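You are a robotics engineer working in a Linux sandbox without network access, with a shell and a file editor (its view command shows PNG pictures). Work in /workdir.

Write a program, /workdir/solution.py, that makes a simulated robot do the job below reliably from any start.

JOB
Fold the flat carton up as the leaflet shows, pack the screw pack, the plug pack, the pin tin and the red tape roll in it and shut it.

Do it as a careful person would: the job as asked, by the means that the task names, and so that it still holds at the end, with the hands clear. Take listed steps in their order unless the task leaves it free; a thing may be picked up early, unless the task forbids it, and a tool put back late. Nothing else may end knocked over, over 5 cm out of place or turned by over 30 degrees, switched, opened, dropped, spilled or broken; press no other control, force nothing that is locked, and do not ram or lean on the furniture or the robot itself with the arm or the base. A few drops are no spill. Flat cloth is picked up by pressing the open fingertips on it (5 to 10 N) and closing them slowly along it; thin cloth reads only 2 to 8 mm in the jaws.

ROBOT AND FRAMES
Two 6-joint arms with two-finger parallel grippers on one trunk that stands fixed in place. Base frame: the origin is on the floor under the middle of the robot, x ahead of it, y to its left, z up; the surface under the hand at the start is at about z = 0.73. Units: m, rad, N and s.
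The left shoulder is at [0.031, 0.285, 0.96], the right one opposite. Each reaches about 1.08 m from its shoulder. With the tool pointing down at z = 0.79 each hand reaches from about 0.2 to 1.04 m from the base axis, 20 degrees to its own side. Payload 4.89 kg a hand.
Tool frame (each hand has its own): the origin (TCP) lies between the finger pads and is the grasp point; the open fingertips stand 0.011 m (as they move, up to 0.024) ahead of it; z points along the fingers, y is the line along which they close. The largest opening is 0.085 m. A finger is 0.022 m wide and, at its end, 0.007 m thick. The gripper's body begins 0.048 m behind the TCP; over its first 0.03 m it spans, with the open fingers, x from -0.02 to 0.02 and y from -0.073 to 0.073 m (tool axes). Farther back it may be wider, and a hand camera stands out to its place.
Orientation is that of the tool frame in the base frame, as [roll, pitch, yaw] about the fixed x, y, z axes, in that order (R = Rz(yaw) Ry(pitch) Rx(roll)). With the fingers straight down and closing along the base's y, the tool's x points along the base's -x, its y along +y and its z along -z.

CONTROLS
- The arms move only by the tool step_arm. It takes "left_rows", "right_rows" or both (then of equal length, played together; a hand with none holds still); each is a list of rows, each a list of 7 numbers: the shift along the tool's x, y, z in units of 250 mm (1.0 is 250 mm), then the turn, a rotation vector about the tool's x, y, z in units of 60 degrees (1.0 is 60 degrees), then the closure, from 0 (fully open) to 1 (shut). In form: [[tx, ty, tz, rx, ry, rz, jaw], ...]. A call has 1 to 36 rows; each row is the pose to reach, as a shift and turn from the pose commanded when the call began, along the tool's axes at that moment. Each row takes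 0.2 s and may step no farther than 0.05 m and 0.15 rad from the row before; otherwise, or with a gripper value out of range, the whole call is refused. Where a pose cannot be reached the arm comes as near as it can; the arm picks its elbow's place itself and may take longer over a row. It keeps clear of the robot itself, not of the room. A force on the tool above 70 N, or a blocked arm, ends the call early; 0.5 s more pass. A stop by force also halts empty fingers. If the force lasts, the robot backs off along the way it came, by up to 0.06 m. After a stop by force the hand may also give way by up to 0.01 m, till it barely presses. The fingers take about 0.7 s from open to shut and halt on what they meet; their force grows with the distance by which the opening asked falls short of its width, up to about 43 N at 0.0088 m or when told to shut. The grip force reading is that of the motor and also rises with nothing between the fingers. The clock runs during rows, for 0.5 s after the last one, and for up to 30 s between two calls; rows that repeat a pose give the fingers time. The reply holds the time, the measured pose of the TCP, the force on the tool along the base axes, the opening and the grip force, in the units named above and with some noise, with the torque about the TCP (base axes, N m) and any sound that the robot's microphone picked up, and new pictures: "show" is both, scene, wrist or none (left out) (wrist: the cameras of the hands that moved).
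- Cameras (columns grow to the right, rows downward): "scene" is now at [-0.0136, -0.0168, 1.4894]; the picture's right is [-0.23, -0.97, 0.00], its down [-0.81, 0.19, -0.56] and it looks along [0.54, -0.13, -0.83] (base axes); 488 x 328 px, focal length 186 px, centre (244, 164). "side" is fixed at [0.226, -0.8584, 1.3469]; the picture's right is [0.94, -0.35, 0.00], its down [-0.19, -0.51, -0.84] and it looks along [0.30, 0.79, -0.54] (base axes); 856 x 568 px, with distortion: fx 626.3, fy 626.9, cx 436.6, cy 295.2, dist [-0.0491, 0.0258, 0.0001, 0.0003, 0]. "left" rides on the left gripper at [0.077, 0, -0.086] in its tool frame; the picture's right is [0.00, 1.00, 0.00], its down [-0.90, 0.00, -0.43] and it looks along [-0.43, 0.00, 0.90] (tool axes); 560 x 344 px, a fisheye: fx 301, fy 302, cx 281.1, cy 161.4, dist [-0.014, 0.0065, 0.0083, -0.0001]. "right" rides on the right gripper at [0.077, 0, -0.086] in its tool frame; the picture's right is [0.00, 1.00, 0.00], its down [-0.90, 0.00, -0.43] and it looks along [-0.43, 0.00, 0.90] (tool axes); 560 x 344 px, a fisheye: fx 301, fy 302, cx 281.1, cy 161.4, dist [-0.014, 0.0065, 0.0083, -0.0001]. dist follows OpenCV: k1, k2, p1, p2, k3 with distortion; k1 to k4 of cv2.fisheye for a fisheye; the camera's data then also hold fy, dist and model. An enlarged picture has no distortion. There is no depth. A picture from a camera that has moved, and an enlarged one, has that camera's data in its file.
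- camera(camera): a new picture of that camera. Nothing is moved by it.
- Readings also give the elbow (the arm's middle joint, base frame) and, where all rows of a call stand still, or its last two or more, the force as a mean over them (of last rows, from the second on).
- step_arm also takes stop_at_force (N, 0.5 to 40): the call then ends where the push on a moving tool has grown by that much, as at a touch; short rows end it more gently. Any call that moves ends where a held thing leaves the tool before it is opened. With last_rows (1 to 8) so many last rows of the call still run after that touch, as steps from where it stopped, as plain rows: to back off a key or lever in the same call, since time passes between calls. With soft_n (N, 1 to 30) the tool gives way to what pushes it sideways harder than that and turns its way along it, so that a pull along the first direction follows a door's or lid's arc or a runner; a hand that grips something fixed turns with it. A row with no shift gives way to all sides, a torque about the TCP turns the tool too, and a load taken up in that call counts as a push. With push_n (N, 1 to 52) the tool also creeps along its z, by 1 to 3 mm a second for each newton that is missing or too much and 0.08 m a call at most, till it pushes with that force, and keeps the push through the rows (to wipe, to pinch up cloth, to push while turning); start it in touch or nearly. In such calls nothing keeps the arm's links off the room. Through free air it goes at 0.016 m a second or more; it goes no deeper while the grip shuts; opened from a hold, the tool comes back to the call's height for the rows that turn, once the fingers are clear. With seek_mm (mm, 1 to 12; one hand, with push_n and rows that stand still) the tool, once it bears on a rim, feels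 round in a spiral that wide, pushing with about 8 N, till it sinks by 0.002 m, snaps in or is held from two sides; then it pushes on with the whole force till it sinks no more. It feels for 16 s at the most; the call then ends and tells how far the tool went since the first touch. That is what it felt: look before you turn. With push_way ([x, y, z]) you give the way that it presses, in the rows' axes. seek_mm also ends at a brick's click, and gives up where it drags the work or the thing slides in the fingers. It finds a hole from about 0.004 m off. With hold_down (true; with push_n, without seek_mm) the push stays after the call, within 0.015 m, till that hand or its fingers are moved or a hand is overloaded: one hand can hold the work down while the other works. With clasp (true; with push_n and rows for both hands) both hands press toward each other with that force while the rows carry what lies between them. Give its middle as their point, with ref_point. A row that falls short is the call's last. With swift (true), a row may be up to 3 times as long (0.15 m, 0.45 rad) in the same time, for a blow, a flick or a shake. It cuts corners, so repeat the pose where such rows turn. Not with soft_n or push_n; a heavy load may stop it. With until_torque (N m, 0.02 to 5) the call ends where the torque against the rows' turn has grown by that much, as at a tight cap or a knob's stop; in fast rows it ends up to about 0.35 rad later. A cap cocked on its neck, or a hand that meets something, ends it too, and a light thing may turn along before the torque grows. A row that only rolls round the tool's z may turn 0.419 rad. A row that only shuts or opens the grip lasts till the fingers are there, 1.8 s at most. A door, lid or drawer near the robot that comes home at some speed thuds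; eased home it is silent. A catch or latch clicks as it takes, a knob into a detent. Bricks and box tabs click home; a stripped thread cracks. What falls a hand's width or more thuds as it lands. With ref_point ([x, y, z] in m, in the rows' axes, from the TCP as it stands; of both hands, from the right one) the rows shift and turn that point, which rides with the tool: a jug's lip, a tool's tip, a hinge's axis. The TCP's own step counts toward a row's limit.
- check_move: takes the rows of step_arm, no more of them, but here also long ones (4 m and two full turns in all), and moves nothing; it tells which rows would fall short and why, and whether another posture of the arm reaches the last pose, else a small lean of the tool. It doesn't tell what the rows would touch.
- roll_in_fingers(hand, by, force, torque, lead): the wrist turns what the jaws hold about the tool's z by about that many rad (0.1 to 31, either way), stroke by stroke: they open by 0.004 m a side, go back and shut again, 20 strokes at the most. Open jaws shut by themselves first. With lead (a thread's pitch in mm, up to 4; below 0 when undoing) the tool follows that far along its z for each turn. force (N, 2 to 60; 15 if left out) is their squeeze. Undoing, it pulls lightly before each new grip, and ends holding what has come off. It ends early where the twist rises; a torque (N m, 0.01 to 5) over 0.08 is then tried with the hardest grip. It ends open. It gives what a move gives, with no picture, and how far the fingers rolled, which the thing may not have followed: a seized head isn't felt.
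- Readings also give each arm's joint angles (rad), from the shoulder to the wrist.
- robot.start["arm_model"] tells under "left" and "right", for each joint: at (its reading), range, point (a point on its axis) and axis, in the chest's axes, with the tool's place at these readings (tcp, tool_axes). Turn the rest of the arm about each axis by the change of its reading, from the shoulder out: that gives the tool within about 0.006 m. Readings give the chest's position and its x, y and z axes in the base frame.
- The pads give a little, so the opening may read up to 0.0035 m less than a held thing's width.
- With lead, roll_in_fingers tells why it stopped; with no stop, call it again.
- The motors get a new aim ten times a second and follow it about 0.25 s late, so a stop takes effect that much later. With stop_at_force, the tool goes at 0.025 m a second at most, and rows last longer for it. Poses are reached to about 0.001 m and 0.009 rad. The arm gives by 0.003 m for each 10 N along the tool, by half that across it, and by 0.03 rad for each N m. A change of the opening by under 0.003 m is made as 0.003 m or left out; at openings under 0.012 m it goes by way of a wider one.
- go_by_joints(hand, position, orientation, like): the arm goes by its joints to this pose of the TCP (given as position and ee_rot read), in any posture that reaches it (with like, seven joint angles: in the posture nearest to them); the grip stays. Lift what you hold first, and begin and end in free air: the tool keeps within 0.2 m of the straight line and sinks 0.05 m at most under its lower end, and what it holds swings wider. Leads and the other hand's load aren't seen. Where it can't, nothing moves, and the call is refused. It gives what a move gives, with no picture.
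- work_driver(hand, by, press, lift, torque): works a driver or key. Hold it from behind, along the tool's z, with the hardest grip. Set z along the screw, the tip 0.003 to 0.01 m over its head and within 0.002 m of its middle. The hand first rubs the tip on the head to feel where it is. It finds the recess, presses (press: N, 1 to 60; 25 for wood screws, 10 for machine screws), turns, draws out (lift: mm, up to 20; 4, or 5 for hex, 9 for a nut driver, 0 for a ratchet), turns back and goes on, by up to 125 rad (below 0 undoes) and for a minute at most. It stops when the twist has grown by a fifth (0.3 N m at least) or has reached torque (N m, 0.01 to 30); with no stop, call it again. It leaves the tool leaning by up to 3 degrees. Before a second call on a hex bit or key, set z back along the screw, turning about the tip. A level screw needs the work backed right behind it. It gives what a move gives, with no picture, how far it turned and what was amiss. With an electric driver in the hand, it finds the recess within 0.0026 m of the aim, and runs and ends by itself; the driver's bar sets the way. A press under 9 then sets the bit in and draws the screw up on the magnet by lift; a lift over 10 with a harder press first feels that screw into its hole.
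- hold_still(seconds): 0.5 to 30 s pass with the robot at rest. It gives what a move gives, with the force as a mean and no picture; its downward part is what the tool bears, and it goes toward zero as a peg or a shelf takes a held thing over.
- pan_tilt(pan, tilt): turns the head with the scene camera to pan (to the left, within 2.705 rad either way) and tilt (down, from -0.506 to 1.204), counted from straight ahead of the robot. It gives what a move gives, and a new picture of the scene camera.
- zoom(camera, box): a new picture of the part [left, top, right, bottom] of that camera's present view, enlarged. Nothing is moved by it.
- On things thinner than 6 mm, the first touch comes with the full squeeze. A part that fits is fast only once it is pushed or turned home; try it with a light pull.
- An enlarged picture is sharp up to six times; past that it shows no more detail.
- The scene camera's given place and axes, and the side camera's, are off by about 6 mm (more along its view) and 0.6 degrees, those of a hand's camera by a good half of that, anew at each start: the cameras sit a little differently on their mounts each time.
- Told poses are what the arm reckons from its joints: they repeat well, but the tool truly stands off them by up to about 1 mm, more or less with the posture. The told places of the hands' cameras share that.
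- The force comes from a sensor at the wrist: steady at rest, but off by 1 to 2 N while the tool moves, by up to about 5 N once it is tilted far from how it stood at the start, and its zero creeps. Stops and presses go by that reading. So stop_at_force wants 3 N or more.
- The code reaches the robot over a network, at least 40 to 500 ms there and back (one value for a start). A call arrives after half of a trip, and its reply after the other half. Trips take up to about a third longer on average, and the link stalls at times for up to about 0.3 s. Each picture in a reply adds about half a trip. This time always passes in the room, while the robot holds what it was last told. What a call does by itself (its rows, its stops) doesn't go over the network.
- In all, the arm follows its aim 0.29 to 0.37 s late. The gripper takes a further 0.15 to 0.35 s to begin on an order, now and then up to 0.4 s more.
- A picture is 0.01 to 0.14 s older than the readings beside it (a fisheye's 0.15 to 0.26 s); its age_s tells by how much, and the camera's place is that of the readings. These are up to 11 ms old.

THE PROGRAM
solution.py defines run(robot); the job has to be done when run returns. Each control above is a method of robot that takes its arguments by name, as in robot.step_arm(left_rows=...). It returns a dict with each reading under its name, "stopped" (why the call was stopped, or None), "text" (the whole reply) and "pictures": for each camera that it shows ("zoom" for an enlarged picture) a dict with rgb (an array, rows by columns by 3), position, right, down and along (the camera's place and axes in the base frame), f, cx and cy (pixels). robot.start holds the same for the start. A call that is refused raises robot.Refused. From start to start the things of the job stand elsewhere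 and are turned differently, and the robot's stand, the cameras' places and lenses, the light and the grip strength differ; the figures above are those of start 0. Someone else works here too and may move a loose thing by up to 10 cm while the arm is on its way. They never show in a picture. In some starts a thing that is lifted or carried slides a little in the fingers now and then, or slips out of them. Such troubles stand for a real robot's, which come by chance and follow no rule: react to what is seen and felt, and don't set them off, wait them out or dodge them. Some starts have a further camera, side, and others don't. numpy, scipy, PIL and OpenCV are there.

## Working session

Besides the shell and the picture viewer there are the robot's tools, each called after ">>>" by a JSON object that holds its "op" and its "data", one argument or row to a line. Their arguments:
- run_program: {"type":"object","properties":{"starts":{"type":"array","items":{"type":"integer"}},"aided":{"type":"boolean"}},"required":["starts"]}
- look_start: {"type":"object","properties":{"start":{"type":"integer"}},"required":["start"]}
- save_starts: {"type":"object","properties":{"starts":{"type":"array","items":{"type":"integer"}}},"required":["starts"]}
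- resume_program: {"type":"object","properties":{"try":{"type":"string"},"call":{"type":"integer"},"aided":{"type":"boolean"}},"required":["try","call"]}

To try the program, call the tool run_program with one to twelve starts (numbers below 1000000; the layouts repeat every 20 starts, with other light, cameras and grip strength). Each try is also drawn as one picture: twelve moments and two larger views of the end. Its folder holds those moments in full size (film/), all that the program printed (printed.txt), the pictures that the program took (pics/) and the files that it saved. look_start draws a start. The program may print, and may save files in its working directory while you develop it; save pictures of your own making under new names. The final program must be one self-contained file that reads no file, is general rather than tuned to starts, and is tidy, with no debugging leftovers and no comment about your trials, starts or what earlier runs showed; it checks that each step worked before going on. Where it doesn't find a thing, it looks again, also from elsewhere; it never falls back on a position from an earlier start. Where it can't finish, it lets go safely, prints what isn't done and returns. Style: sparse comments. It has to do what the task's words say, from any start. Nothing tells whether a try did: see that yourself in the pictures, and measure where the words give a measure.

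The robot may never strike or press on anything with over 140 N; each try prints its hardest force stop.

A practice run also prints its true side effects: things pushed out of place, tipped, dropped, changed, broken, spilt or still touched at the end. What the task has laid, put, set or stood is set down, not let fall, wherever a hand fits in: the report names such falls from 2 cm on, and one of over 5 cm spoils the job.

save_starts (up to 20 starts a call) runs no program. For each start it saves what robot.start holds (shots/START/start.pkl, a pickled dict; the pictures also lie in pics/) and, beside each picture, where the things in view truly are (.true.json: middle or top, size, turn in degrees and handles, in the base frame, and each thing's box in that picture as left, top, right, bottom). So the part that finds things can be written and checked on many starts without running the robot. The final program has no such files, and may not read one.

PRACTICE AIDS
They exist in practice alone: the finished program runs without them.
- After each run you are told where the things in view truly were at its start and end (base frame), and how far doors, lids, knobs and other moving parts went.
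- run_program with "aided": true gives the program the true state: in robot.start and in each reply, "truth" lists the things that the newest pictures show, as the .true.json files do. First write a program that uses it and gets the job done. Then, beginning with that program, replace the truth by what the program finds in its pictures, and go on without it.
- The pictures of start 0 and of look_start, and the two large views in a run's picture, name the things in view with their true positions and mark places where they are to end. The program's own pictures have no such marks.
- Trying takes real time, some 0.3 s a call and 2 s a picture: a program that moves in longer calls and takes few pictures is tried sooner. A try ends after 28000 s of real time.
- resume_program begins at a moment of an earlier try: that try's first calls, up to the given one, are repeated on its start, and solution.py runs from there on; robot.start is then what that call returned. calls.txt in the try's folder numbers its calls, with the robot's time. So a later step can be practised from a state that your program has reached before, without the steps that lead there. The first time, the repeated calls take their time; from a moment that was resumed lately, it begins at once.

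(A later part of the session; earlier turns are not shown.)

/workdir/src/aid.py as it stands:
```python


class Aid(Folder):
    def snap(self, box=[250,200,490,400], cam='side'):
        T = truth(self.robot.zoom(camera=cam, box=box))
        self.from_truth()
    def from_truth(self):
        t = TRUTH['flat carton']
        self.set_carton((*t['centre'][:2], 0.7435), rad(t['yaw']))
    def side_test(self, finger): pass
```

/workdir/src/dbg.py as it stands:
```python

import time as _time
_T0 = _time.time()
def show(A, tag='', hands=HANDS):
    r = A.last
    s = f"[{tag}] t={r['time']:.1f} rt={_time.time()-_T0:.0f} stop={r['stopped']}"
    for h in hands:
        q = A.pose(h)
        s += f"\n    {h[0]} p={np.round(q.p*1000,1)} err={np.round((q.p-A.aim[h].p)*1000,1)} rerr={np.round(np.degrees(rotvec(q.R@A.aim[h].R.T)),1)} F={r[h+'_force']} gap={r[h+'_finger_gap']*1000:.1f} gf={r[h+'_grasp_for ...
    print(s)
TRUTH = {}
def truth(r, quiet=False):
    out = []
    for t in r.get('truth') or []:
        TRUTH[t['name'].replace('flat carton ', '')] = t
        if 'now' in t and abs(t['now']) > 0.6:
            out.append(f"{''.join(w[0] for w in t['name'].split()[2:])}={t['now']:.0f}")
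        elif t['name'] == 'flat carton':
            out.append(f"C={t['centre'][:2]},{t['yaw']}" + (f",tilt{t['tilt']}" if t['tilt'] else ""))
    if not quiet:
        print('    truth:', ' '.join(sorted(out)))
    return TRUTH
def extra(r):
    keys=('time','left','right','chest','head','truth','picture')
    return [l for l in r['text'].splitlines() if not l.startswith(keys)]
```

```bash
cd /workdir && ls && cat b.sh && cat src/base.py
```

```text
b.sh
exp.py
exp_side1.py
lay.py
pics
runs
shots
show_starts.py
solution.py
src
start0
vis.py
cat src/base.py src/dbg.py src/fold.py src/aid.py exp.py > solution.py
import re

import numpy as np
import cv2
from scipy.spatial.transform import Rotation as Rot

HANDS = ('left', 'right')
UP = np.array([0.0, 0.0, 1.0])
rad = np.radians


def vec(*a):
    return np.array(a, float)


def unit(v):
    v = np.asarray(v, float)
    return v / np.linalg.norm(v)


def turn(axis, angle):
    return Rot.from_rotvec(unit(axis) * angle).as_matrix()


def rotvec(R):
    return Rot.from_matrix(R).as_rotvec()


def frame(z, x):
    """Tool axes with the fingers along z and the camera towards x."""
    z = unit(z)
    x = unit(np.asarray(x, float) - np.dot(x, z) * z)
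    return np.column_stack([x, np.cross(z, x), z])


def tip_reach(gap):
    """How far the fingertips stand ahead of the TCP at this opening."""
    s = (gap / 2 - 0.005) / 0.057
    return 0.0105 + 0.057 * (np.sqrt(1 - s * s) - 0.753)


class Pose:
    def __init__(self, p, R, gap):
        self.p, self.R, self.gap = np.array(p, float), np.array(R, float), float(gap)

    def moved(self, d=(0, 0, 0), gap=None):
        return Pose(self.p + d, self.R, self.gap if gap is None else gap)

    def towards(self, o, t):
        R = self.R @ Rot.from_rotvec(t * rotvec(self.R.T @ o.R)).as_matrix()
        return Pose(self.p + t * (o.p - self.p), R, self.gap + t * (o.gap - self.gap))


class Arms:
    """Moves both hands along lists of absolute poses."""

    def __init__(self, robot):
        self.robot = robot
        self.last = robot.start
        self.aim = {}
        for h in HANDS:
            self.aim[h] = self.pose(h)

    def pose(self, h):
        r = self.last
        R = Rot.from_euler('xyz', r[h + '_ee_rot']).as_matrix()
        return Pose(r[h + '_position'], R, min(r[h + '_finger_gap'], 0.085))

    def force(self, h):
        return np.array(self.last[h + '_force'], float)

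    def sync(self, h):
        gap = self.aim[h].gap
        self.aim[h] = self.pose(h)
        self.aim[h].gap = gap

    def rows(self, h, poses):
        a = self.aim[h]
        return [[*map(float, a.R.T @ (q.p - a.p) / 0.25), *map(float, rotvec(a.R.T @ q.R) / rad(60)),
                 float(np.clip(1 - q.gap / 0.085, 0, 1))] for q in poses]

    def play(self, paths, carrying=False, **kw):
        """Returns why the move was stopped, or None. Card that slides off the fingers is no reason to stop."""
        n = max(len(p) for p in paths.values())
        paths = {h: p + [p[-1]] * (n - len(p)) for h, p in paths.items()}
        i = 0
        while i < n:
            part = {h: p[i:i + 36] for h, p in paths.items()}
            self.last = self.robot.step_arm(**{h + '_rows': self.rows(h, p) for h, p in part.items()}, **kw)
            for h, p in part.items():
                self.aim[h] = p[-1]
            why = self.last['stopped']
            if not why:
                i += 36
                continue
            for h in part:
                self.sync(h)
            row = re.search(r'row (\d+)', why)
            if carrying or 'left the tool' not in why or not row:
                return why
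            i += int(row.group(1)) - 1
            rest = {h: self.path(h, p[i:]) for h, p in paths.items()}
            return self.play(rest, **kw)
        return None

    def path(self, h, goals, step=0.03, swing=0.13):
        out, a = [], self.aim[h]
        for b in goals if isinstance(goals, list) else [goals]:
            n = max(1, int(np.ceil(max(np.linalg.norm(b.p - a.p) / step,
                                       np.linalg.norm(rotvec(a.R.T @ b.R)) / swing) - 1e-6)))
            out += [a.towards(b, (i + 1) / n) for i in range(n)]
            a = b
        return out

    def go(self, h, goals, step=0.03, swing=0.13, **kw):
        return self.play({h: self.path(h, goals, step, swing)}, **kw)
```

```bash
cd /workdir && cat src/fold.py
```

```text
MM = 0.001
X, Y, Z = np.eye(3)
HALF = 1.5 * MM
FINGER_W, FINGER_T = 11 * MM, 6.5 * MM
LID_REST = 46


class Trouble(Exception):
    pass


def swing(d, n, deg):
    return d * np.cos(rad(deg)) + n * np.sin(rad(deg))


def on_panel(d, n, deg, length, lap):
    """Where the tip of a finger along -n goes to hold a panel at this angle, lapping its edge."""
    e = swing(d, n, deg)
    return length * e - HALF * swing(d, n, deg + 90) - lap * (n if deg < 90 else e)


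def backing(points, m, R, thick=FINGER_T):
    """How far the shut fingers must back off along m to be just clear of these points."""
    q, w = points @ R, m @ R + 1e-9
    t = (q[None] - np.array([[-FINGER_W, -thick, -1], [FINGER_W, thick, 0]])[:, None]) / w
    enter, leave = t.min(0).max(1), t.max(0).min(1)
    return leave[enter < leave].max()


class Folder:
    wide = [220, 130, 580, 430]

    def __init__(self, robot):
        self.robot = robot
        self.A = Arms(robot)

    def set_carton(self, c, yaw):
        self.c, self.C = np.array(c, float), turn(UP, yaw)
        self.front, self.back = HANDS if self.C[1, 1] < 0 else HANDS[::-1]
        self.near = X * -np.sign(self.C[0, 0])

    def at(self, p, R, gap=0.0, x=0.0, y=0.0):
        """The pose that puts a point of the fingertips' plane at p; p and R are in the carton's frame."""
        R = self.C @ R
        return Pose(self.c + self.C @ p - R @ vec(x, y, tip_reach(gap)), R, gap)

    def shift(self, h, d):
        return self.A.aim[h].moved(self.C @ d)

    def push(self, h):
        return -self.A.force(h) @ self.C

    def go(self, h, goals, step=0.03, **kw):
        why = self.A.go(h, goals, step, **kw)
        if why and 'stop_at_force' not in kw:
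            raise Trouble(why)
        return why

    def hold_over(self, h, p, lean=25):
        out = Y if h == self.back else -Y
        R = frame(swing(-Z, -out, lean), out)
        self.go(h, [self.at(p + 0.14 * Z + 0.05 * out, R), self.at(p + 0.015 * Z, R)])
        self.A.sync(h)
        self.go(h, self.at(p, R), step=0.002, stop_at_force=4)

    def press(self, h, force=29):
        self.A.sync(h)
        for _ in range(4):
            now = -self.push(h)[2]
            if now > 0.85 * force:
                break
            depth = (force - now) / 2200
            self.go(h, self.A.aim[h].moved(-depth * vec(0.15, 0, 1)), step=0.004)
        print('  press', np.round(self.push(h), 1), self.where(h))

    def ease(self, h):
        if -self.push(h)[2] < 8:
            self.A.sync(h)
        self.go(h, self.A.aim[h].moved(self.A.pose(h).p - self.A.aim[h].p + 0.001 * UP), step=0.004)

    def pry(self, h, holder, hinge, d, length, force, rise, to):
        """Lifts the edge of a flat panel by friction, then walks the fingers down past it."""
        A, gap = self.A, 20 * MM
        edge = hinge + length * d
        R = frame(-Z, d if abs(d[1]) > 0.5 else self.near)
        x = -FINGER_W * np.sign(R[:, 0] @ d)
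        self.go(h, [self.at(edge + 0.004 * d + 0.10 * Z, R, gap, x), self.at(edge + 0.004 * d + 0.008 * Z, R, gap, x)])
        A.sync(h)
        self.go(h, self.at(edge + 0.004 * d - 0.005 * Z, R, gap, x), step=0.001, stop_at_force=3)
        self.press(holder)
        self.go(h, [self.shift(h, 0.3 * MM * Z)] * 2)
        zero = self.push(h)
        self.go(h, self.shift(h, -5.5 * MM * d), step=0.5 * MM)
        for _ in range(6):
            now = -(self.push(h) - zero) @ d
            print('   preload', round(now,1))
            if now > 0.85 * force:
                break
            self.go(h, self.shift(h, -min((force - now) / 3500, 1.5 * MM) * d), step=0.5 * MM)
        t = np.degrees(np.arcsin(rise / length))
        self.go(h, [self.shift(h, length * (swing(d, Z, k * t) - d) - k * MM * d) for k in (0.1, 0.3, 0.6, 1)])
        print('  lifted', np.round(self.push(h) - zero, 1), self.where(h))
        ey, ex = A.aim[h].R[:, 1], self.C @ d
        side = np.sign(np.cross(UP, ex) @ ey)
        for corner, axis, deg in ((1, UP, 4), (1, ex, 12), (1, UP, -4), (-1, UP, -4), (-1, ex, -12), (-1, UP, 4)):
            a = A.aim[h]
            p = a.p + a.R @ vec(x, corner * (gap / 2 + FINGER_T), tip_reach(gap))
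            Q = turn(axis, side * rad(deg))
            self.go(h, Pose(p + Q @ (a.p - p), Q @ a.R, gap), swing=0.05)


        def finger(deg):
            return self.at(hinge + on_panel(d, Z, deg, length, 7 * MM), R, gap, x)
        extra = (A.aim[h].p - finger(t).p) @ self.C
        extra = vec(extra @ d, extra[2])

        def pressing(deg):
            fade = np.clip((75 - deg) / 35, 0, 1)
            return finger(deg).moved(self.C @ (fade * (extra[0] * swing(d, Z, deg - t) + extra[1] * Z)))
        self.go(h, [pressing(deg) for deg in np.arange(t + 4, to + 4, 4).clip(0, to)], step=0.008)
        return finger

    def where(self, h):
        q = self.A.pose(h)
        return np.round((q.p + q.R[:, 2] * tip_reach(q.gap) - self.c) @ self.C * 1000, 1)

    def raise_side(self, d):
        h, hinge = self.front, 86.5 * MM * d - 0.012 * Y
        finger = self.pry(h, self.back, hinge, d, 50 * MM, 11, 10 * MM, 165)
        for _ in range(4):
            if -self.push(h)[2] > 30:
                break
            self.go(h, self.shift(h, -(34 + self.push(h)[2]) / 3000 * swing(Z, -d, -20) ), step=0.002)
        self.A.last = self.robot.hold_still(seconds=3)
        print('  over', self.push(h))
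        self.snap()
        self.go(h, [finger(t) for t in range(160, 69, -10)] + [finger(70).moved(0.06 * UP)], step=0.015)
        self.ease(self.back)

    def fold_ear(self, h, d, out, to=155, hold=0, start=-55):
        """Swings the ear of side d, which points along out, into the box."""
        R = frame(-Z, self.near)
        hinge = 87 * MM * d + 75.5 * MM * out + 9 * MM * Z

        def finger(t, r=42 * MM):
            n = swing(out, -d, t + 90)
            back = HALF + FINGER_W * abs(n[0]) + FINGER_T * abs(n[1])
            return self.at(hinge + r * swing(out, -d, t) - back * n, R)
        self.go(h, [finger(start).moved(0.08 * UP), finger(start)])
        self.go(h, [finger(t) for t in range(start + 5, to + 1, 10)] + [finger(to)], step=0.01)
        if hold:
            self.A.last = self.robot.hold_still(seconds=hold)
        print('  ear', self.push(h))
        self.snap()
        self.go(h, [finger(t) for t in range(to, 44, -15)] + [finger(40), finger(40).moved(0.08 * UP)], step=0.02)

    def chain(self, f, wt, iw, r):
        """A point of the inner wall and its direction, for these angles of the three front creases."""
        e = swing(-Y, Z, f + wt + iw)
        return (-79 * Y + 50 * swing(-Y, Z, f) + 7 * swing(-Y, Z, f + wt) + r * e) * MM, e

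    def raise_front(self):
        h, hinge = self.front, -79 * MM * Y
        finger = self.pry(h, self.back, hinge, -Y, 104.5 * MM, 9, 14 * MM, 97)
        self.snap()
        self.go(h, [finger(t) for t in (80, 65, 50, 38)])
        self.go(h, self.shift(h, 0.06 * Z - 0.02 * Y))
        self.snap()

    def roll(self):
        h, R = self.front, frame(-Z, self.near)
        inner = np.sign(R[1, 1])

        def finger(f, wt, iw, gap=0.05):
            t = f + wt + iw
            p, e = self.chain(f, wt, iw, 0)
            p = p + on_panel(-Y, Z, t, 47.5 * MM, 10 * MM)
            if t > 190:
                gap = min(gap, p[1] + 80.5 * MM + (265 - t) * 0.06 * MM)
            return self.at(p, R, gap, y=inner * (gap / 2 + FINGER_T * np.clip((190 - t) / 20, 0, 1)))
        start = finger(30, 0, 0)
        self.go(h, [start.moved(0.05 * UP), start])
        last = (30, 0, 0)
        for now in ((88, 5, 5), (90, 45, 14), (90, 65, 14), (90, 80, 18), (90, 90, 40), (90, 90, 65), (90, 90, 80), (90, 90, 90)):
            self.go(h, [finger(*(np.array(last) + k * (np.array(now) - last))) for k in np.linspace(0.125, 1, 8)], step=0.012)
            last = now
            print('  roll', now, np.round(self.push(h), 1), self.A.last[h + '_finger_gap'], self.A.last[h + '_grasp_force'], extra(self.A.last))
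            self.snap()
            if np.linalg.norm(self.push(h)) > 25:
                break

    def hold_front(self):
        h, R = self.front, frame(-Z, self.near)
        p = vec(0, -75.7 * MM, 0.02)
        self.go(h, [self.at(p + 0.06 * Z, R, 0.035), self.at(p + 0.002 * Z, R, 0.035)])
        self.go(h, [self.at(p, R, 0.0)] * 4)

    def lid(self, b, l=0):
        """The lid's hinge, its direction and its inner normal, for these angles of the two back creases."""
        return (79 * Y + 51.5 * swing(Y, Z, b)) * MM, swing(Y, Z, b + l), swing(Y, Z, b + l + 90)

    def on_lid(self, b, s, gap, l=0):
        o, e, n = self.lid(b, l)
        return self.at(o + s * MM * e, frame(-e, self.near), gap)

    def raise_back(self):
        A, F, B = self.A, self.front, self.back
        level, pivot = A.aim[F], self.c + self.C @ vec(0, -80.5 * MM, -HALF)

        def tilted(deg):
            Q = turn(self.C @ X, rad(deg))
            return Pose(pivot + Q @ (level.p - pivot), Q @ level.R, 0)
        end = vec(0, -80.5 * MM, 0) + 0.400 * swing(Y, Z, 23.5)
        e = swing(Y, Z, 38)
        R = frame(-e, self.near)
        self.go(B, [self.at(end + 0.06 * e + 0.02 * Z, R, 0.07)])
        self.go(F, [tilted(t) for t in range(5, 26, 5)])
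        self.snap(self.wide)
        self.go(B, [self.at(end - 0.025 * e, R, 0.07)], step=0.015)
        self.snap(self.wide)
        a, b = A.aim[B], self.on_lid(45, 165, 0.03)
        why = A.play({F: [tilted(25 * (1 - k)) for k in np.linspace(0.1, 1, 10)],
                      B: [a.towards(b, k) for k in np.linspace(0.1, 1, 10)]})
        self.snap(self.wide)
        self.go(B, [self.on_lid(45, 130, 0.024)], step=0.01)
        self.go(B, [self.on_lid(45, 130, 0)] * 3)
        self.snap(self.wide)
        self.go(B, [self.on_lid(b, 130, 0) for b in range(50, 91, 5)])
        A.last = self.robot.hold_still(seconds=4)
        print('  upright', self.push(B), self.push(F))
        self.snap(self.wide)
        self.go(B, [self.on_lid(b, 130, 0) for b in (80, 70, 60, 50, LID_REST)])

    def fold_wing(self, d):
        h = self.front
        o, e, n = self.lid(LID_REST)
        o = o + 82 * MM * d
        r, s = np.meshgrid(np.arange(0, 43.0), np.arange(52, 141.0))
        r, s = (a[s < 140.5 - r * 15 / 42] * MM for a in (r, s))

        def finger(deg):
            k = np.clip((deg - 40) / 60, 0, 1)
            R = frame(swing(-Z, Y, 30 * k), -Y)
            a, m = swing(d, n, deg), swing(d, n, deg - 90)
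            tip = o + (38 - 6 * k) * MM * a + (116 - 36 * k) * MM * e
            card = o + r[:, None] * a + s[:, None] * e + HALF * m
            return self.at(tip + backing(card - tip, m, R) * m, R)
        self.go(h, [finger(-25).moved(0.09 * UP), finger(-25)])
        self.snap(self.wide)
        for a, b in ((-20, 40), (45, 100), (105, 160)):
            self.go(h, [finger(t) for t in range(a, b + 1, 5)], step=0.012)
            print('  wing', b, np.round(self.push(h), 1), np.round(self.push(self.back), 1))
            self.snap(self.wide)
        self.A.last = self.robot.hold_still(seconds=6)
        self.go(h, [finger(t) for t in range(150, 69, -10)] + [finger(70).moved(0.09 * UP)], step=0.02)
        self.snap(self.wide)

    def fold_flap(self):
        h = self.back
        self.go(h, [self.on_lid(LID_REST, 130, 0.014)] * 2 + [self.on_lid(LID_REST, 154, 0.014)], step=0.012)
        self.go(h, [self.on_lid(LID_REST, 154, 0)] * 3)

        def bent(b, f, gap=0.0, back=6.5):
            o, e, n = self.lid(b)
            a = swing(e, n, f)
            return self.at(o + 147.5 * MM * e + back * MM * a, frame(-a, self.near), gap)
        self.go(h, [bent(LID_REST - 22 * k, 115 * k) for k in np.linspace(0.05, 1, 20)])
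        print('  flap', self.push(h))
        self.snap(self.wide)
        self.go(h, [bent(24 + 16 * k, 115 - 60 * k) for k in np.linspace(0.1, 1, 10)])
        self.snap(self.wide)
        self.go(h, [bent(40, 55, 0.04)] * 3 + [bent(40, 55, 0.06, 70)])
        self.snap(self.wide)

    def lid_finger(self, b, l, s, lean):
        """The open hand with its upper finger on the lid; without s, the lower one stands behind the back wall."""
        o, e, n = self.lid(b, l)
        R, gap = frame(swing(-Z, -Y, lean), self.near), 0.07
        card = o + np.arange(0, 149.0)[:, None] * MM * e - HALF * n
        tip, m = (o + s * MM * e, -n) if s else ((81 * MM - (gap + FINGER_T / 2) * np.cos(rad(lean))) * Y, Z)
        tip = tip + backing(card - tip, m, R, FINGER_T / 2) * m
        return self.at(tip, R, gap, y=np.sign(R[2, 1]) * (gap + FINGER_T) / 2)

    def shut(self):
        A, F, B = self.A, self.front, self.back
        self.hold_over(F, vec(0, -76 * MM, 0.05), 35)
        self.press(F, 22)
        start = self.lid_finger(22, 0, 128, 45)
        self.go(B, [start.moved(0.07 * self.C @ swing(Y, Z, 45)), start])
        last = (22, 0, 128, 45)
        for now in ((60, 5, 128, 45), (90, 15, 70, 45), (90, 35, 65, 40), (90, 55, 68, 32)):
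            self.go(B, [self.lid_finger(*(np.array(last) + k * (np.array(now) - last))) for k in np.linspace(0.125, 1, 8)], step=0.015)
            last = now
        self.go(B, [self.lid_finger(90, 63, 0, 30)], step=0.004)
        print('  shut', now, np.round(self.push(B), 1), np.round(self.push(F), 1))
        self.snap(self.wide)

    def tuck(self):
        A, F, B = self.A, self.front, self.back
        R = frame(-Z, -Y)

        def finger(l, f):
            o, e, n = self.lid(90, l)
            a, m = swing(e, n, f), swing(e, n, f - 90)
            return self.at(o + 147.5 * MM * e + 31 * MM * a + HALF * m, R, x=-FINGER_W)
        self.ease(F)
        self.go(F, [self.shift(F, -0.04 * Y + 0.02 * Z), self.at(vec(0, -0.135, 0.13), R), finger(62, 30)])
        A.sync(F)
        self.snap(self.wide)
        for a, b in ((35, 70), (75, 105)):
            self.go(F, [finger(62, f) for f in range(a, b + 1, 5)])
            print('  tuck', np.round(self.push(B), 1), np.round(self.push(F), 1))
            self.snap(self.wide)
        ls = np.arange(64, 77, 2)
        A.play({B: [self.lid_finger(90, l + 1, 0, 30) for l in ls], F: [finger(l, 105 - (l - 62) * 0.2) for l in ls]})
        print('  in', np.round(self.push(B), 1), np.round(self.push(F), 1))
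        self.snap(self.wide)
        self.go(B, [self.lid_finger(90, l, 0, 30) for l in (79, 81)])
        self.go(F, self.shift(F, -0.05 * Y + 0.03 * Z))
        self.snap(self.wide)
        self.go(B, [self.lid_finger(90, l, 0, 30) for l in range(82, 95, 2)])
        print('  down', np.round(self.push(B), 1), np.round(self.push(F), 1), extra(A.last))
        self.snap(self.wide)
        self.go(B, self.shift(B, 0.1 * swing(Z, Y, 20)))
        self.snap(self.wide)
        A.last = self.robot.hold_still(seconds=20)
        self.snap(self.wide)
```

```bash
cd /workdir && cat src/dbg.py src/aid.py exp.py vis.py lay.py; ls runs | tail -30; ls runs/038_start0 runs/039_start1 runs/039_start1/pics
```

```text
import time as _time
_T0 = _time.time()
def show(A, tag='', hands=HANDS):
    r = A.last
    s = f"[{tag}] t={r['time']:.1f} rt={_time.time()-_T0:.0f} stop={r['stopped']}"
    for h in hands:
        q = A.pose(h)
        s += f"\n    {h[0]} p={np.round(q.p*1000,1)} err={np.round((q.p-A.aim[h].p)*1000,1)} rerr={np.round(np.degrees(rotvec(q.R@A.aim[h].R.T)),1)} F={r[h+'_force']} gap={r[h+'_finger_gap']*1000:.1f} gf={r[h+'_grasp_force']}"
    print(s)
TRUTH = {}
def truth(r, quiet=False):
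    out = []
    for t in r.get('truth') or []:
        TRUTH[t['name'].replace('flat carton ', '')] = t
        if 'now' in t and abs(t['now']) > 0.6:
            out.append(f"{''.join(w[0] for w in t['name'].split()[2:])}={t['now']:.0f}")
        elif t['name'] == 'flat carton':
            out.append(f"C={t['centre'][:2]},{t['yaw']}" + (f",tilt{t['tilt']}" if t['tilt'] else ""))
    if not quiet:
        print('    truth:', ' '.join(sorted(out)))
    return TRUTH
def extra(r):
    keys=('time','left','right','chest','head','truth','picture')
    return [l for l in r['text'].splitlines() if not l.startswith(keys)]


class Aid(Folder):
    def snap(self, box=[250,200,490,400], cam='side'):
        T = truth(self.robot.zoom(camera=cam, box=box))
        self.from_truth()
    def from_truth(self):
        t = TRUTH['flat carton']
        self.set_carton((*t['centre'][:2], 0.7435), rad(t['yaw']))
    def side_test(self, finger): pass
def mount(A,h,pic):
    q=A.pose(h)
    return q.R.T@(np.array(pic['position'])-q.p), q.R.T@np.column_stack([pic['right'],pic['down'],pic['along']])
def run(robot):
    J = Aid(robot); A=J.A
    truth(robot.start); J.from_truth()
    M={h:mount(A,h,robot.start['pictures'][h]) for h in HANDS}
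    def view(h,eye,along,top,gap=0.085):
        z=unit(along); d=-unit(top-np.dot(top,z)*z)
        R=np.column_stack([np.cross(d,z),d,z])@M[h][1].T
        return Pose(eye-R@M[h][0],R,gap)
    def look(goals):
        why=A.play({h:A.path(h,g,0.045,0.14)+[g]*2 for h,g in goals.items()},show='wrist')
        truth(A.last,True); show(A,'look')
    F,B=J.front,J.back
    look({h:view(h,vec(0.52,s*0.17,1.17),-Z,-X) for h,s in zip(HANDS,(1,-1))})
    w=lambda p:J.c+J.C@p
    look({F:view(F,w(vec(0,-0.11,0.25)),-Z,J.C@Y), B:view(B,w(vec(0,0.24,0.25)),-Z,-J.C@Y)})
    n=J.near
    look({F:view(F,w(vec(0,-0.08,0.26)+0.1*n),J.C@swing(-Z,-n,22),J.C@n), B:view(B,w(vec(0,0.22,0.26)+0.1*n),J.C@swing(-Z,-n,22),J.C@n)})
    for names in (('screw pack','pin tin'),('plug pack','red tape roll')):
        c={h:np.array(TRUTH[n]['centre']) for h,n in zip(HANDS,names)}
        look({h:view(h,c[h]+0.24*UP,-Z,-X) for h in HANDS})
        g={}
        for h,n in zip(HANDS,names):
            x=turn(UP,rad(TRUTH[n]['yaw']))@X
            if x[0]>0: x=-x
            g[h]=Pose(c[h]+0.10*UP,frame(-Z,x),0.085)
        look(g)
import json, numpy as np, cv2
from PIL import Image
def load(path):
    d=json.load(open(path.replace('.png','.json')))
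    d={k:(np.array(v) if isinstance(v,list) else v) for k,v in d.items()}
    d['rgb']=np.array(Image.open(path).convert('RGB'))
    return d
def project(pic,P):
    P=np.asarray(P,float)
    M=np.array([pic['right'],pic['down'],pic['along']])
    q=(P-pic['position'])@M.T
    x,y=q[...,0]/q[...,2],q[...,1]/q[...,2]
    m=pic.get('model')
    if m=='fisheye':
        r=np.hypot(x,y)+1e-12; t=np.arctan(r); k=pic['dist']
        s=t*(1+k[0]*t**2+k[1]*t**4+k[2]*t**6+k[3]*t**8)/r
        x,y=x*s,y*s
    elif m=='radial':
        k=pic['dist']; r2=x*x+y*y; s=1+k[0]*r2+k[1]*r2*r2
        x,y=x*s,y*s
    return np.stack([pic['cx']+pic['f']*x,pic['cy']+pic.get('fy',pic['f'])*y],-1)
def mont(paths,out,cols=2,scale=1):
    ims=[Image.open(p).convert('RGB') for p in paths]
    w=max(i.width for i in ims); h=max(i.height for i in ims)
    W=Image.new('RGB',(w*cols,h*((len(ims)+cols-1)//cols)))
    for k,i in enumerate(ims): W.paste(i,((k%cols)*w,(k//cols)*h))
    if scale!=1: W=W.resize((int(W.width*scale),int(W.height*scale)),Image.LANCZOS)
    W.save(out)
import json,glob,numpy as np,cv2
def truths(s):
    T={}
    for f in glob.glob(f'shots/{s}/pics/*.true.json'):
        for t in json.load(open(f))['things']: T[t['name'].replace('flat carton ','')]=t
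    return T
half=[(0,-183.5),(81.2,-183.5),(84,-136),(87.6,-129),(87.6,-79),(90,-75),(90,-135),(124,-135),(134.6,-114),(134.6,-75),(136.8,-76),(136.8,77),(134.6,114),(124,135),(90,135),(87.6,130),(82,137),(100,145),(124.2,182),(124.2,256),(82,271),(77.5,278),(66,320),(0,320)]
out=np.array(half+[(-u,v) for u,v in half[::-1]])/1000
if __name__=='__main__':
  W=np.full((5*260,4*400,3),255,np.uint8)
  for s in range(20):
    T=truths(s); ox,oy=(s%4)*400,(s//4)*260
    def px(P): P=np.array(P); return np.stack([ox+200-P[...,1]*330, oy+250-(P[...,0]-0.22)*330],-1).astype(np.int32)
    def R(y): y=np.radians(y); return np.array([[np.cos(y),-np.sin(y)],[np.sin(y),np.cos(y)]])
    def box(t,col,fill=False):
        c=np.array([(1,1),(1,-1),(-1,-1),(-1,1)])*np.array(t['size'][:2])/2@R(t['yaw']).T+t['centre'][:2]
        (cv2.fillPoly(W,[px(c)],col) if fill else cv2.polylines(W,[px(c)],True,col,1))
    if 'board' in T: box(T['board'],(0,140,0))
    if 'leaflet' in T: box(T['leaflet'],(100,100,100))
    t=T['flat carton']; cv2.polylines(W,[px(out@R(t['yaw']).T+t['centre'][:2])],True,(0,90,160),1)
    for n,c in (('screw pack',(255,0,0)),('plug pack',(0,200,220)),('pin tin',(0,130,255)),('red tape roll',(0,0,255))):
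        if n in T:
            box(T[n],c,True)
            if T[n]['tilt']>2: cv2.putText(W,str(T[n]['tilt']),tuple(px(T[n]['centre'][:2])+10),0,0.4,(0,0,0))
    cv2.putText(W,str(s)+(' nb' if 'board' not in T else ''),(ox+5,oy+20),0,0.6,(0,0,0))
  cv2.imwrite('pics/lay.png',W)
019_start0
020_start0
021_start0
022_start0
023_start0
024_start0
025_start0
026_start0
027_start0
028_start0
029_start0
030_start0
031_start0
032_start0
033_start0
034_start0
035_start0
036_start0
037_start0
038_start0
039_start1
039_start10
039_start13
039_start16
039_start18
039_start19
039_start2
039_start3
039_start4
039_start8
runs/038_start0:
calls.txt
film
film.png
pics
printed.txt
solution.py

runs/039_start1:
calls.txt
film
film.png
pics
printed.txt
solution.py

runs/039_start1/pics:
000_left.json
000_left.png
000_right.json
000_right.png
000_scene.json
000_scene.png
000_side.json
000_side.png
001_left.json
001_left.png
001_right.json
001_right.png
002_left.json
002_left.png
002_right.json
002_right.png
004_left.json
004_left.png
004_right.json
004_right.png
005_left.json
005_left.png
005_right.json
005_right.png
007_left.json
007_left.png
007_right.json
007_right.png
008_left.json
008_left.png
008_right.json
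008_right.png
010_left.json
010_left.png
010_right.json
010_right.png
```

```bash
cd /workdir && for r in 031 032 033 034 035 036; do echo "== $r"; sed -n '/^def run/,$p' runs/${r}_start0/solution.py; tail -3 runs/${r}_start0/calls.txt; done; ls start0 start0/pics
```

```text
== 031
def run(robot):
    J = Aid(robot); A=J.A
    truth(robot.start); J.from_truth()
    J.snap()
    for h in HANDS: A.aim[h].gap = 0 if h==J.back else 0.02
    show(A,'resume')
    J.raise_side(-J.near); J.snap(); assert TRUTH["left side"]["now"]>50
    J.press(J.back,20)
    J.fold_ear(J.front,-J.near,-Y); J.snap()
    J.fold_ear(J.front,J.near,-Y); J.snap()
    J.ease(J.back)
    J.go(J.back, J.shift(J.back,0.01*Z))
    J.hold_over(J.back, 0.06*Y, 32)
    J.raise_front()
    J.roll()
    h=J.front
    J.go(h,[A.aim[h].moved(gap=0.03)]*3); J.snap()
102 196.9 s zoom
103 199.6 s step_arm
104 199.8 s zoom
== 032
def run(robot):
    J = Aid(robot); A=J.A
    truth(robot.start); J.from_truth()
    J.snap()
    h=J.front
    A.aim[J.back].gap=0; A.aim[h].gap=0.03
    R0 = frame(-Z, J.near); inner=np.sign(R0[1,1])
    def pinch(z, lean, gap, v=-80.5):
        R = turn(X, rad(lean)) @ R0
        return J.at(vec(0, v*MM, z*MM), R, gap, y=-inner*max(gap,0.010)/2)
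    def rep(tag):
        print(tag, np.round(J.push(h),1), A.last[h+'_finger_gap'], A.last[h+'_grasp_force'], extra(A.last)); J.snap()
    J.go(h,[pinch(6,0,0.03)]); rep('low')
    J.go(h,[pinch(6,0,0.02), pinch(6.5,0,0.016), pinch(7,0,0.012), pinch(7.5,0,0.008), pinch(8,0,0.0),pinch(8,0,0.0)]); rep('squeeze')
    for k in range(2):
        J.go(h,[pinch(8,8,0.0)],swing=0.04); rep('lean out')
        J.go(h,[pinch(8,0,0.0)],swing=0.04); rep('back')
    J.go(h,[pinch(8,0,0.03)]*3); rep('open')
111 208.4 s zoom
112 209.9 s step_arm
113 210.1 s zoom
== 033
def run(robot):
    J = Aid(robot); A=J.A
    truth(robot.start); J.from_truth()
    J.snap()
    h=J.front
    A.aim[J.back].gap=0; A.aim[h].gap=0.03
    R0 = frame(-Z, J.near); inner=np.sign(R0[1,1])
    def rep(tag):
        print(tag, np.round(J.push(h),1), J.where(h), A.last[h+'_finger_gap'], A.last[h+'_grasp_force'], extra(A.last)); J.snap()
    J.go(h,J.shift(h,0.06*Z))
    J.go(h,[J.at(vec(0,-73*MM,0.066),R0,0)]*4+[J.at(vec(0,-73*MM,0.055),R0,0)]); rep('above')
    for k in range(5):
        J.go(h,J.shift(h,-0.003*Z),step=0.0015); rep('down')
    J.go(h,J.shift(h,0.05*Z)); rep('up')
    J.ease(J.back); J.go(J.back,J.shift(J.back,0.1*Z)); rep('free')
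130 223.4 s step_arm
131 225.0 s step_arm
132 225.2 s zoom
== 034
def run(robot):
    J = Aid(robot); A=J.A
    truth(robot.start); J.from_truth()
    J.snap()
    F,B=J.front,J.back
    A.aim[B].gap=0; A.aim[F].gap=0.0
    def rep(tag,h):
        print(tag, np.round(J.push(h),1), J.where(h), A.last[h+'_finger_gap'], A.last[h+'_grasp_force'], extra(A.last)); J.snap()
    J.hold_front(); rep('held',F)
    J.fold_ear(B,J.near,Y,120); rep('near 120',B)
    J.fold_ear(B,-J.near,Y,120,hold=20); rep('far 120 hold',B)
    J.fold_ear(B,-J.near,Y,160,start=40); rep('far 160',B)
    J.fold_ear(B,J.near,Y,160,hold=5,start=40); rep('near 160 hold',B)
    show(A)
156 293.5 s zoom
157 297.0 s step_arm
158 297.1 s zoom
== 035
def run(robot):
    J = Aid(robot); A=J.A
    truth(robot.start); J.from_truth()
    J.snap(); J.from_truth=lambda:None
    F,B=J.front,J.back
    A.aim[B].gap=0; A.aim[F].gap=0.0
    J.go(B,J.shift(B,0.1*Z+0.05*Y))
    J.raise_back()
    J.go(F,[A.aim[F].moved(gap=0.03)]*3+[A.aim[F].moved(0.16*UP,gap=0.03)])
    J.snap(J.wide)
    J.fold_wing(-J.near)
    J.fold_wing(J.near)
    show(A)
196 371.8 s hold_still
197 375.4 s step_arm
198 375.5 s zoom
== 036
def run(robot):
    J = Aid(robot); A=J.A
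    J.set_carton((0.438,-0.0185,0.7435),rad(179)); ft=J.from_truth; J.from_truth=lambda:None
    F,B=J.front,J.back
    A.aim[B].gap=0; A.aim[F].gap=0.0
    J.go(F,J.at(vec(0,-0.07,0.2),frame(-Z,J.near),0.03))
    J.hold_front(); J.snap(J.wide)
    J.fold_flap()
    J.go(F,[A.aim[F].moved(gap=0.03)]*3+[A.aim[F].moved(0.08*UP,gap=0.03)])
    J.snap(J.wide); ft()
    J.shut()
    show(A)
240 443.8 s zoom
241 445.5 s step_arm
242 445.7 s zoom
start0:
pics

start0/pics:
000_left.json
000_left.png
000_right.json
000_right.png
000_scene.json
000_scene.png
000_side.json
000_side.png
```

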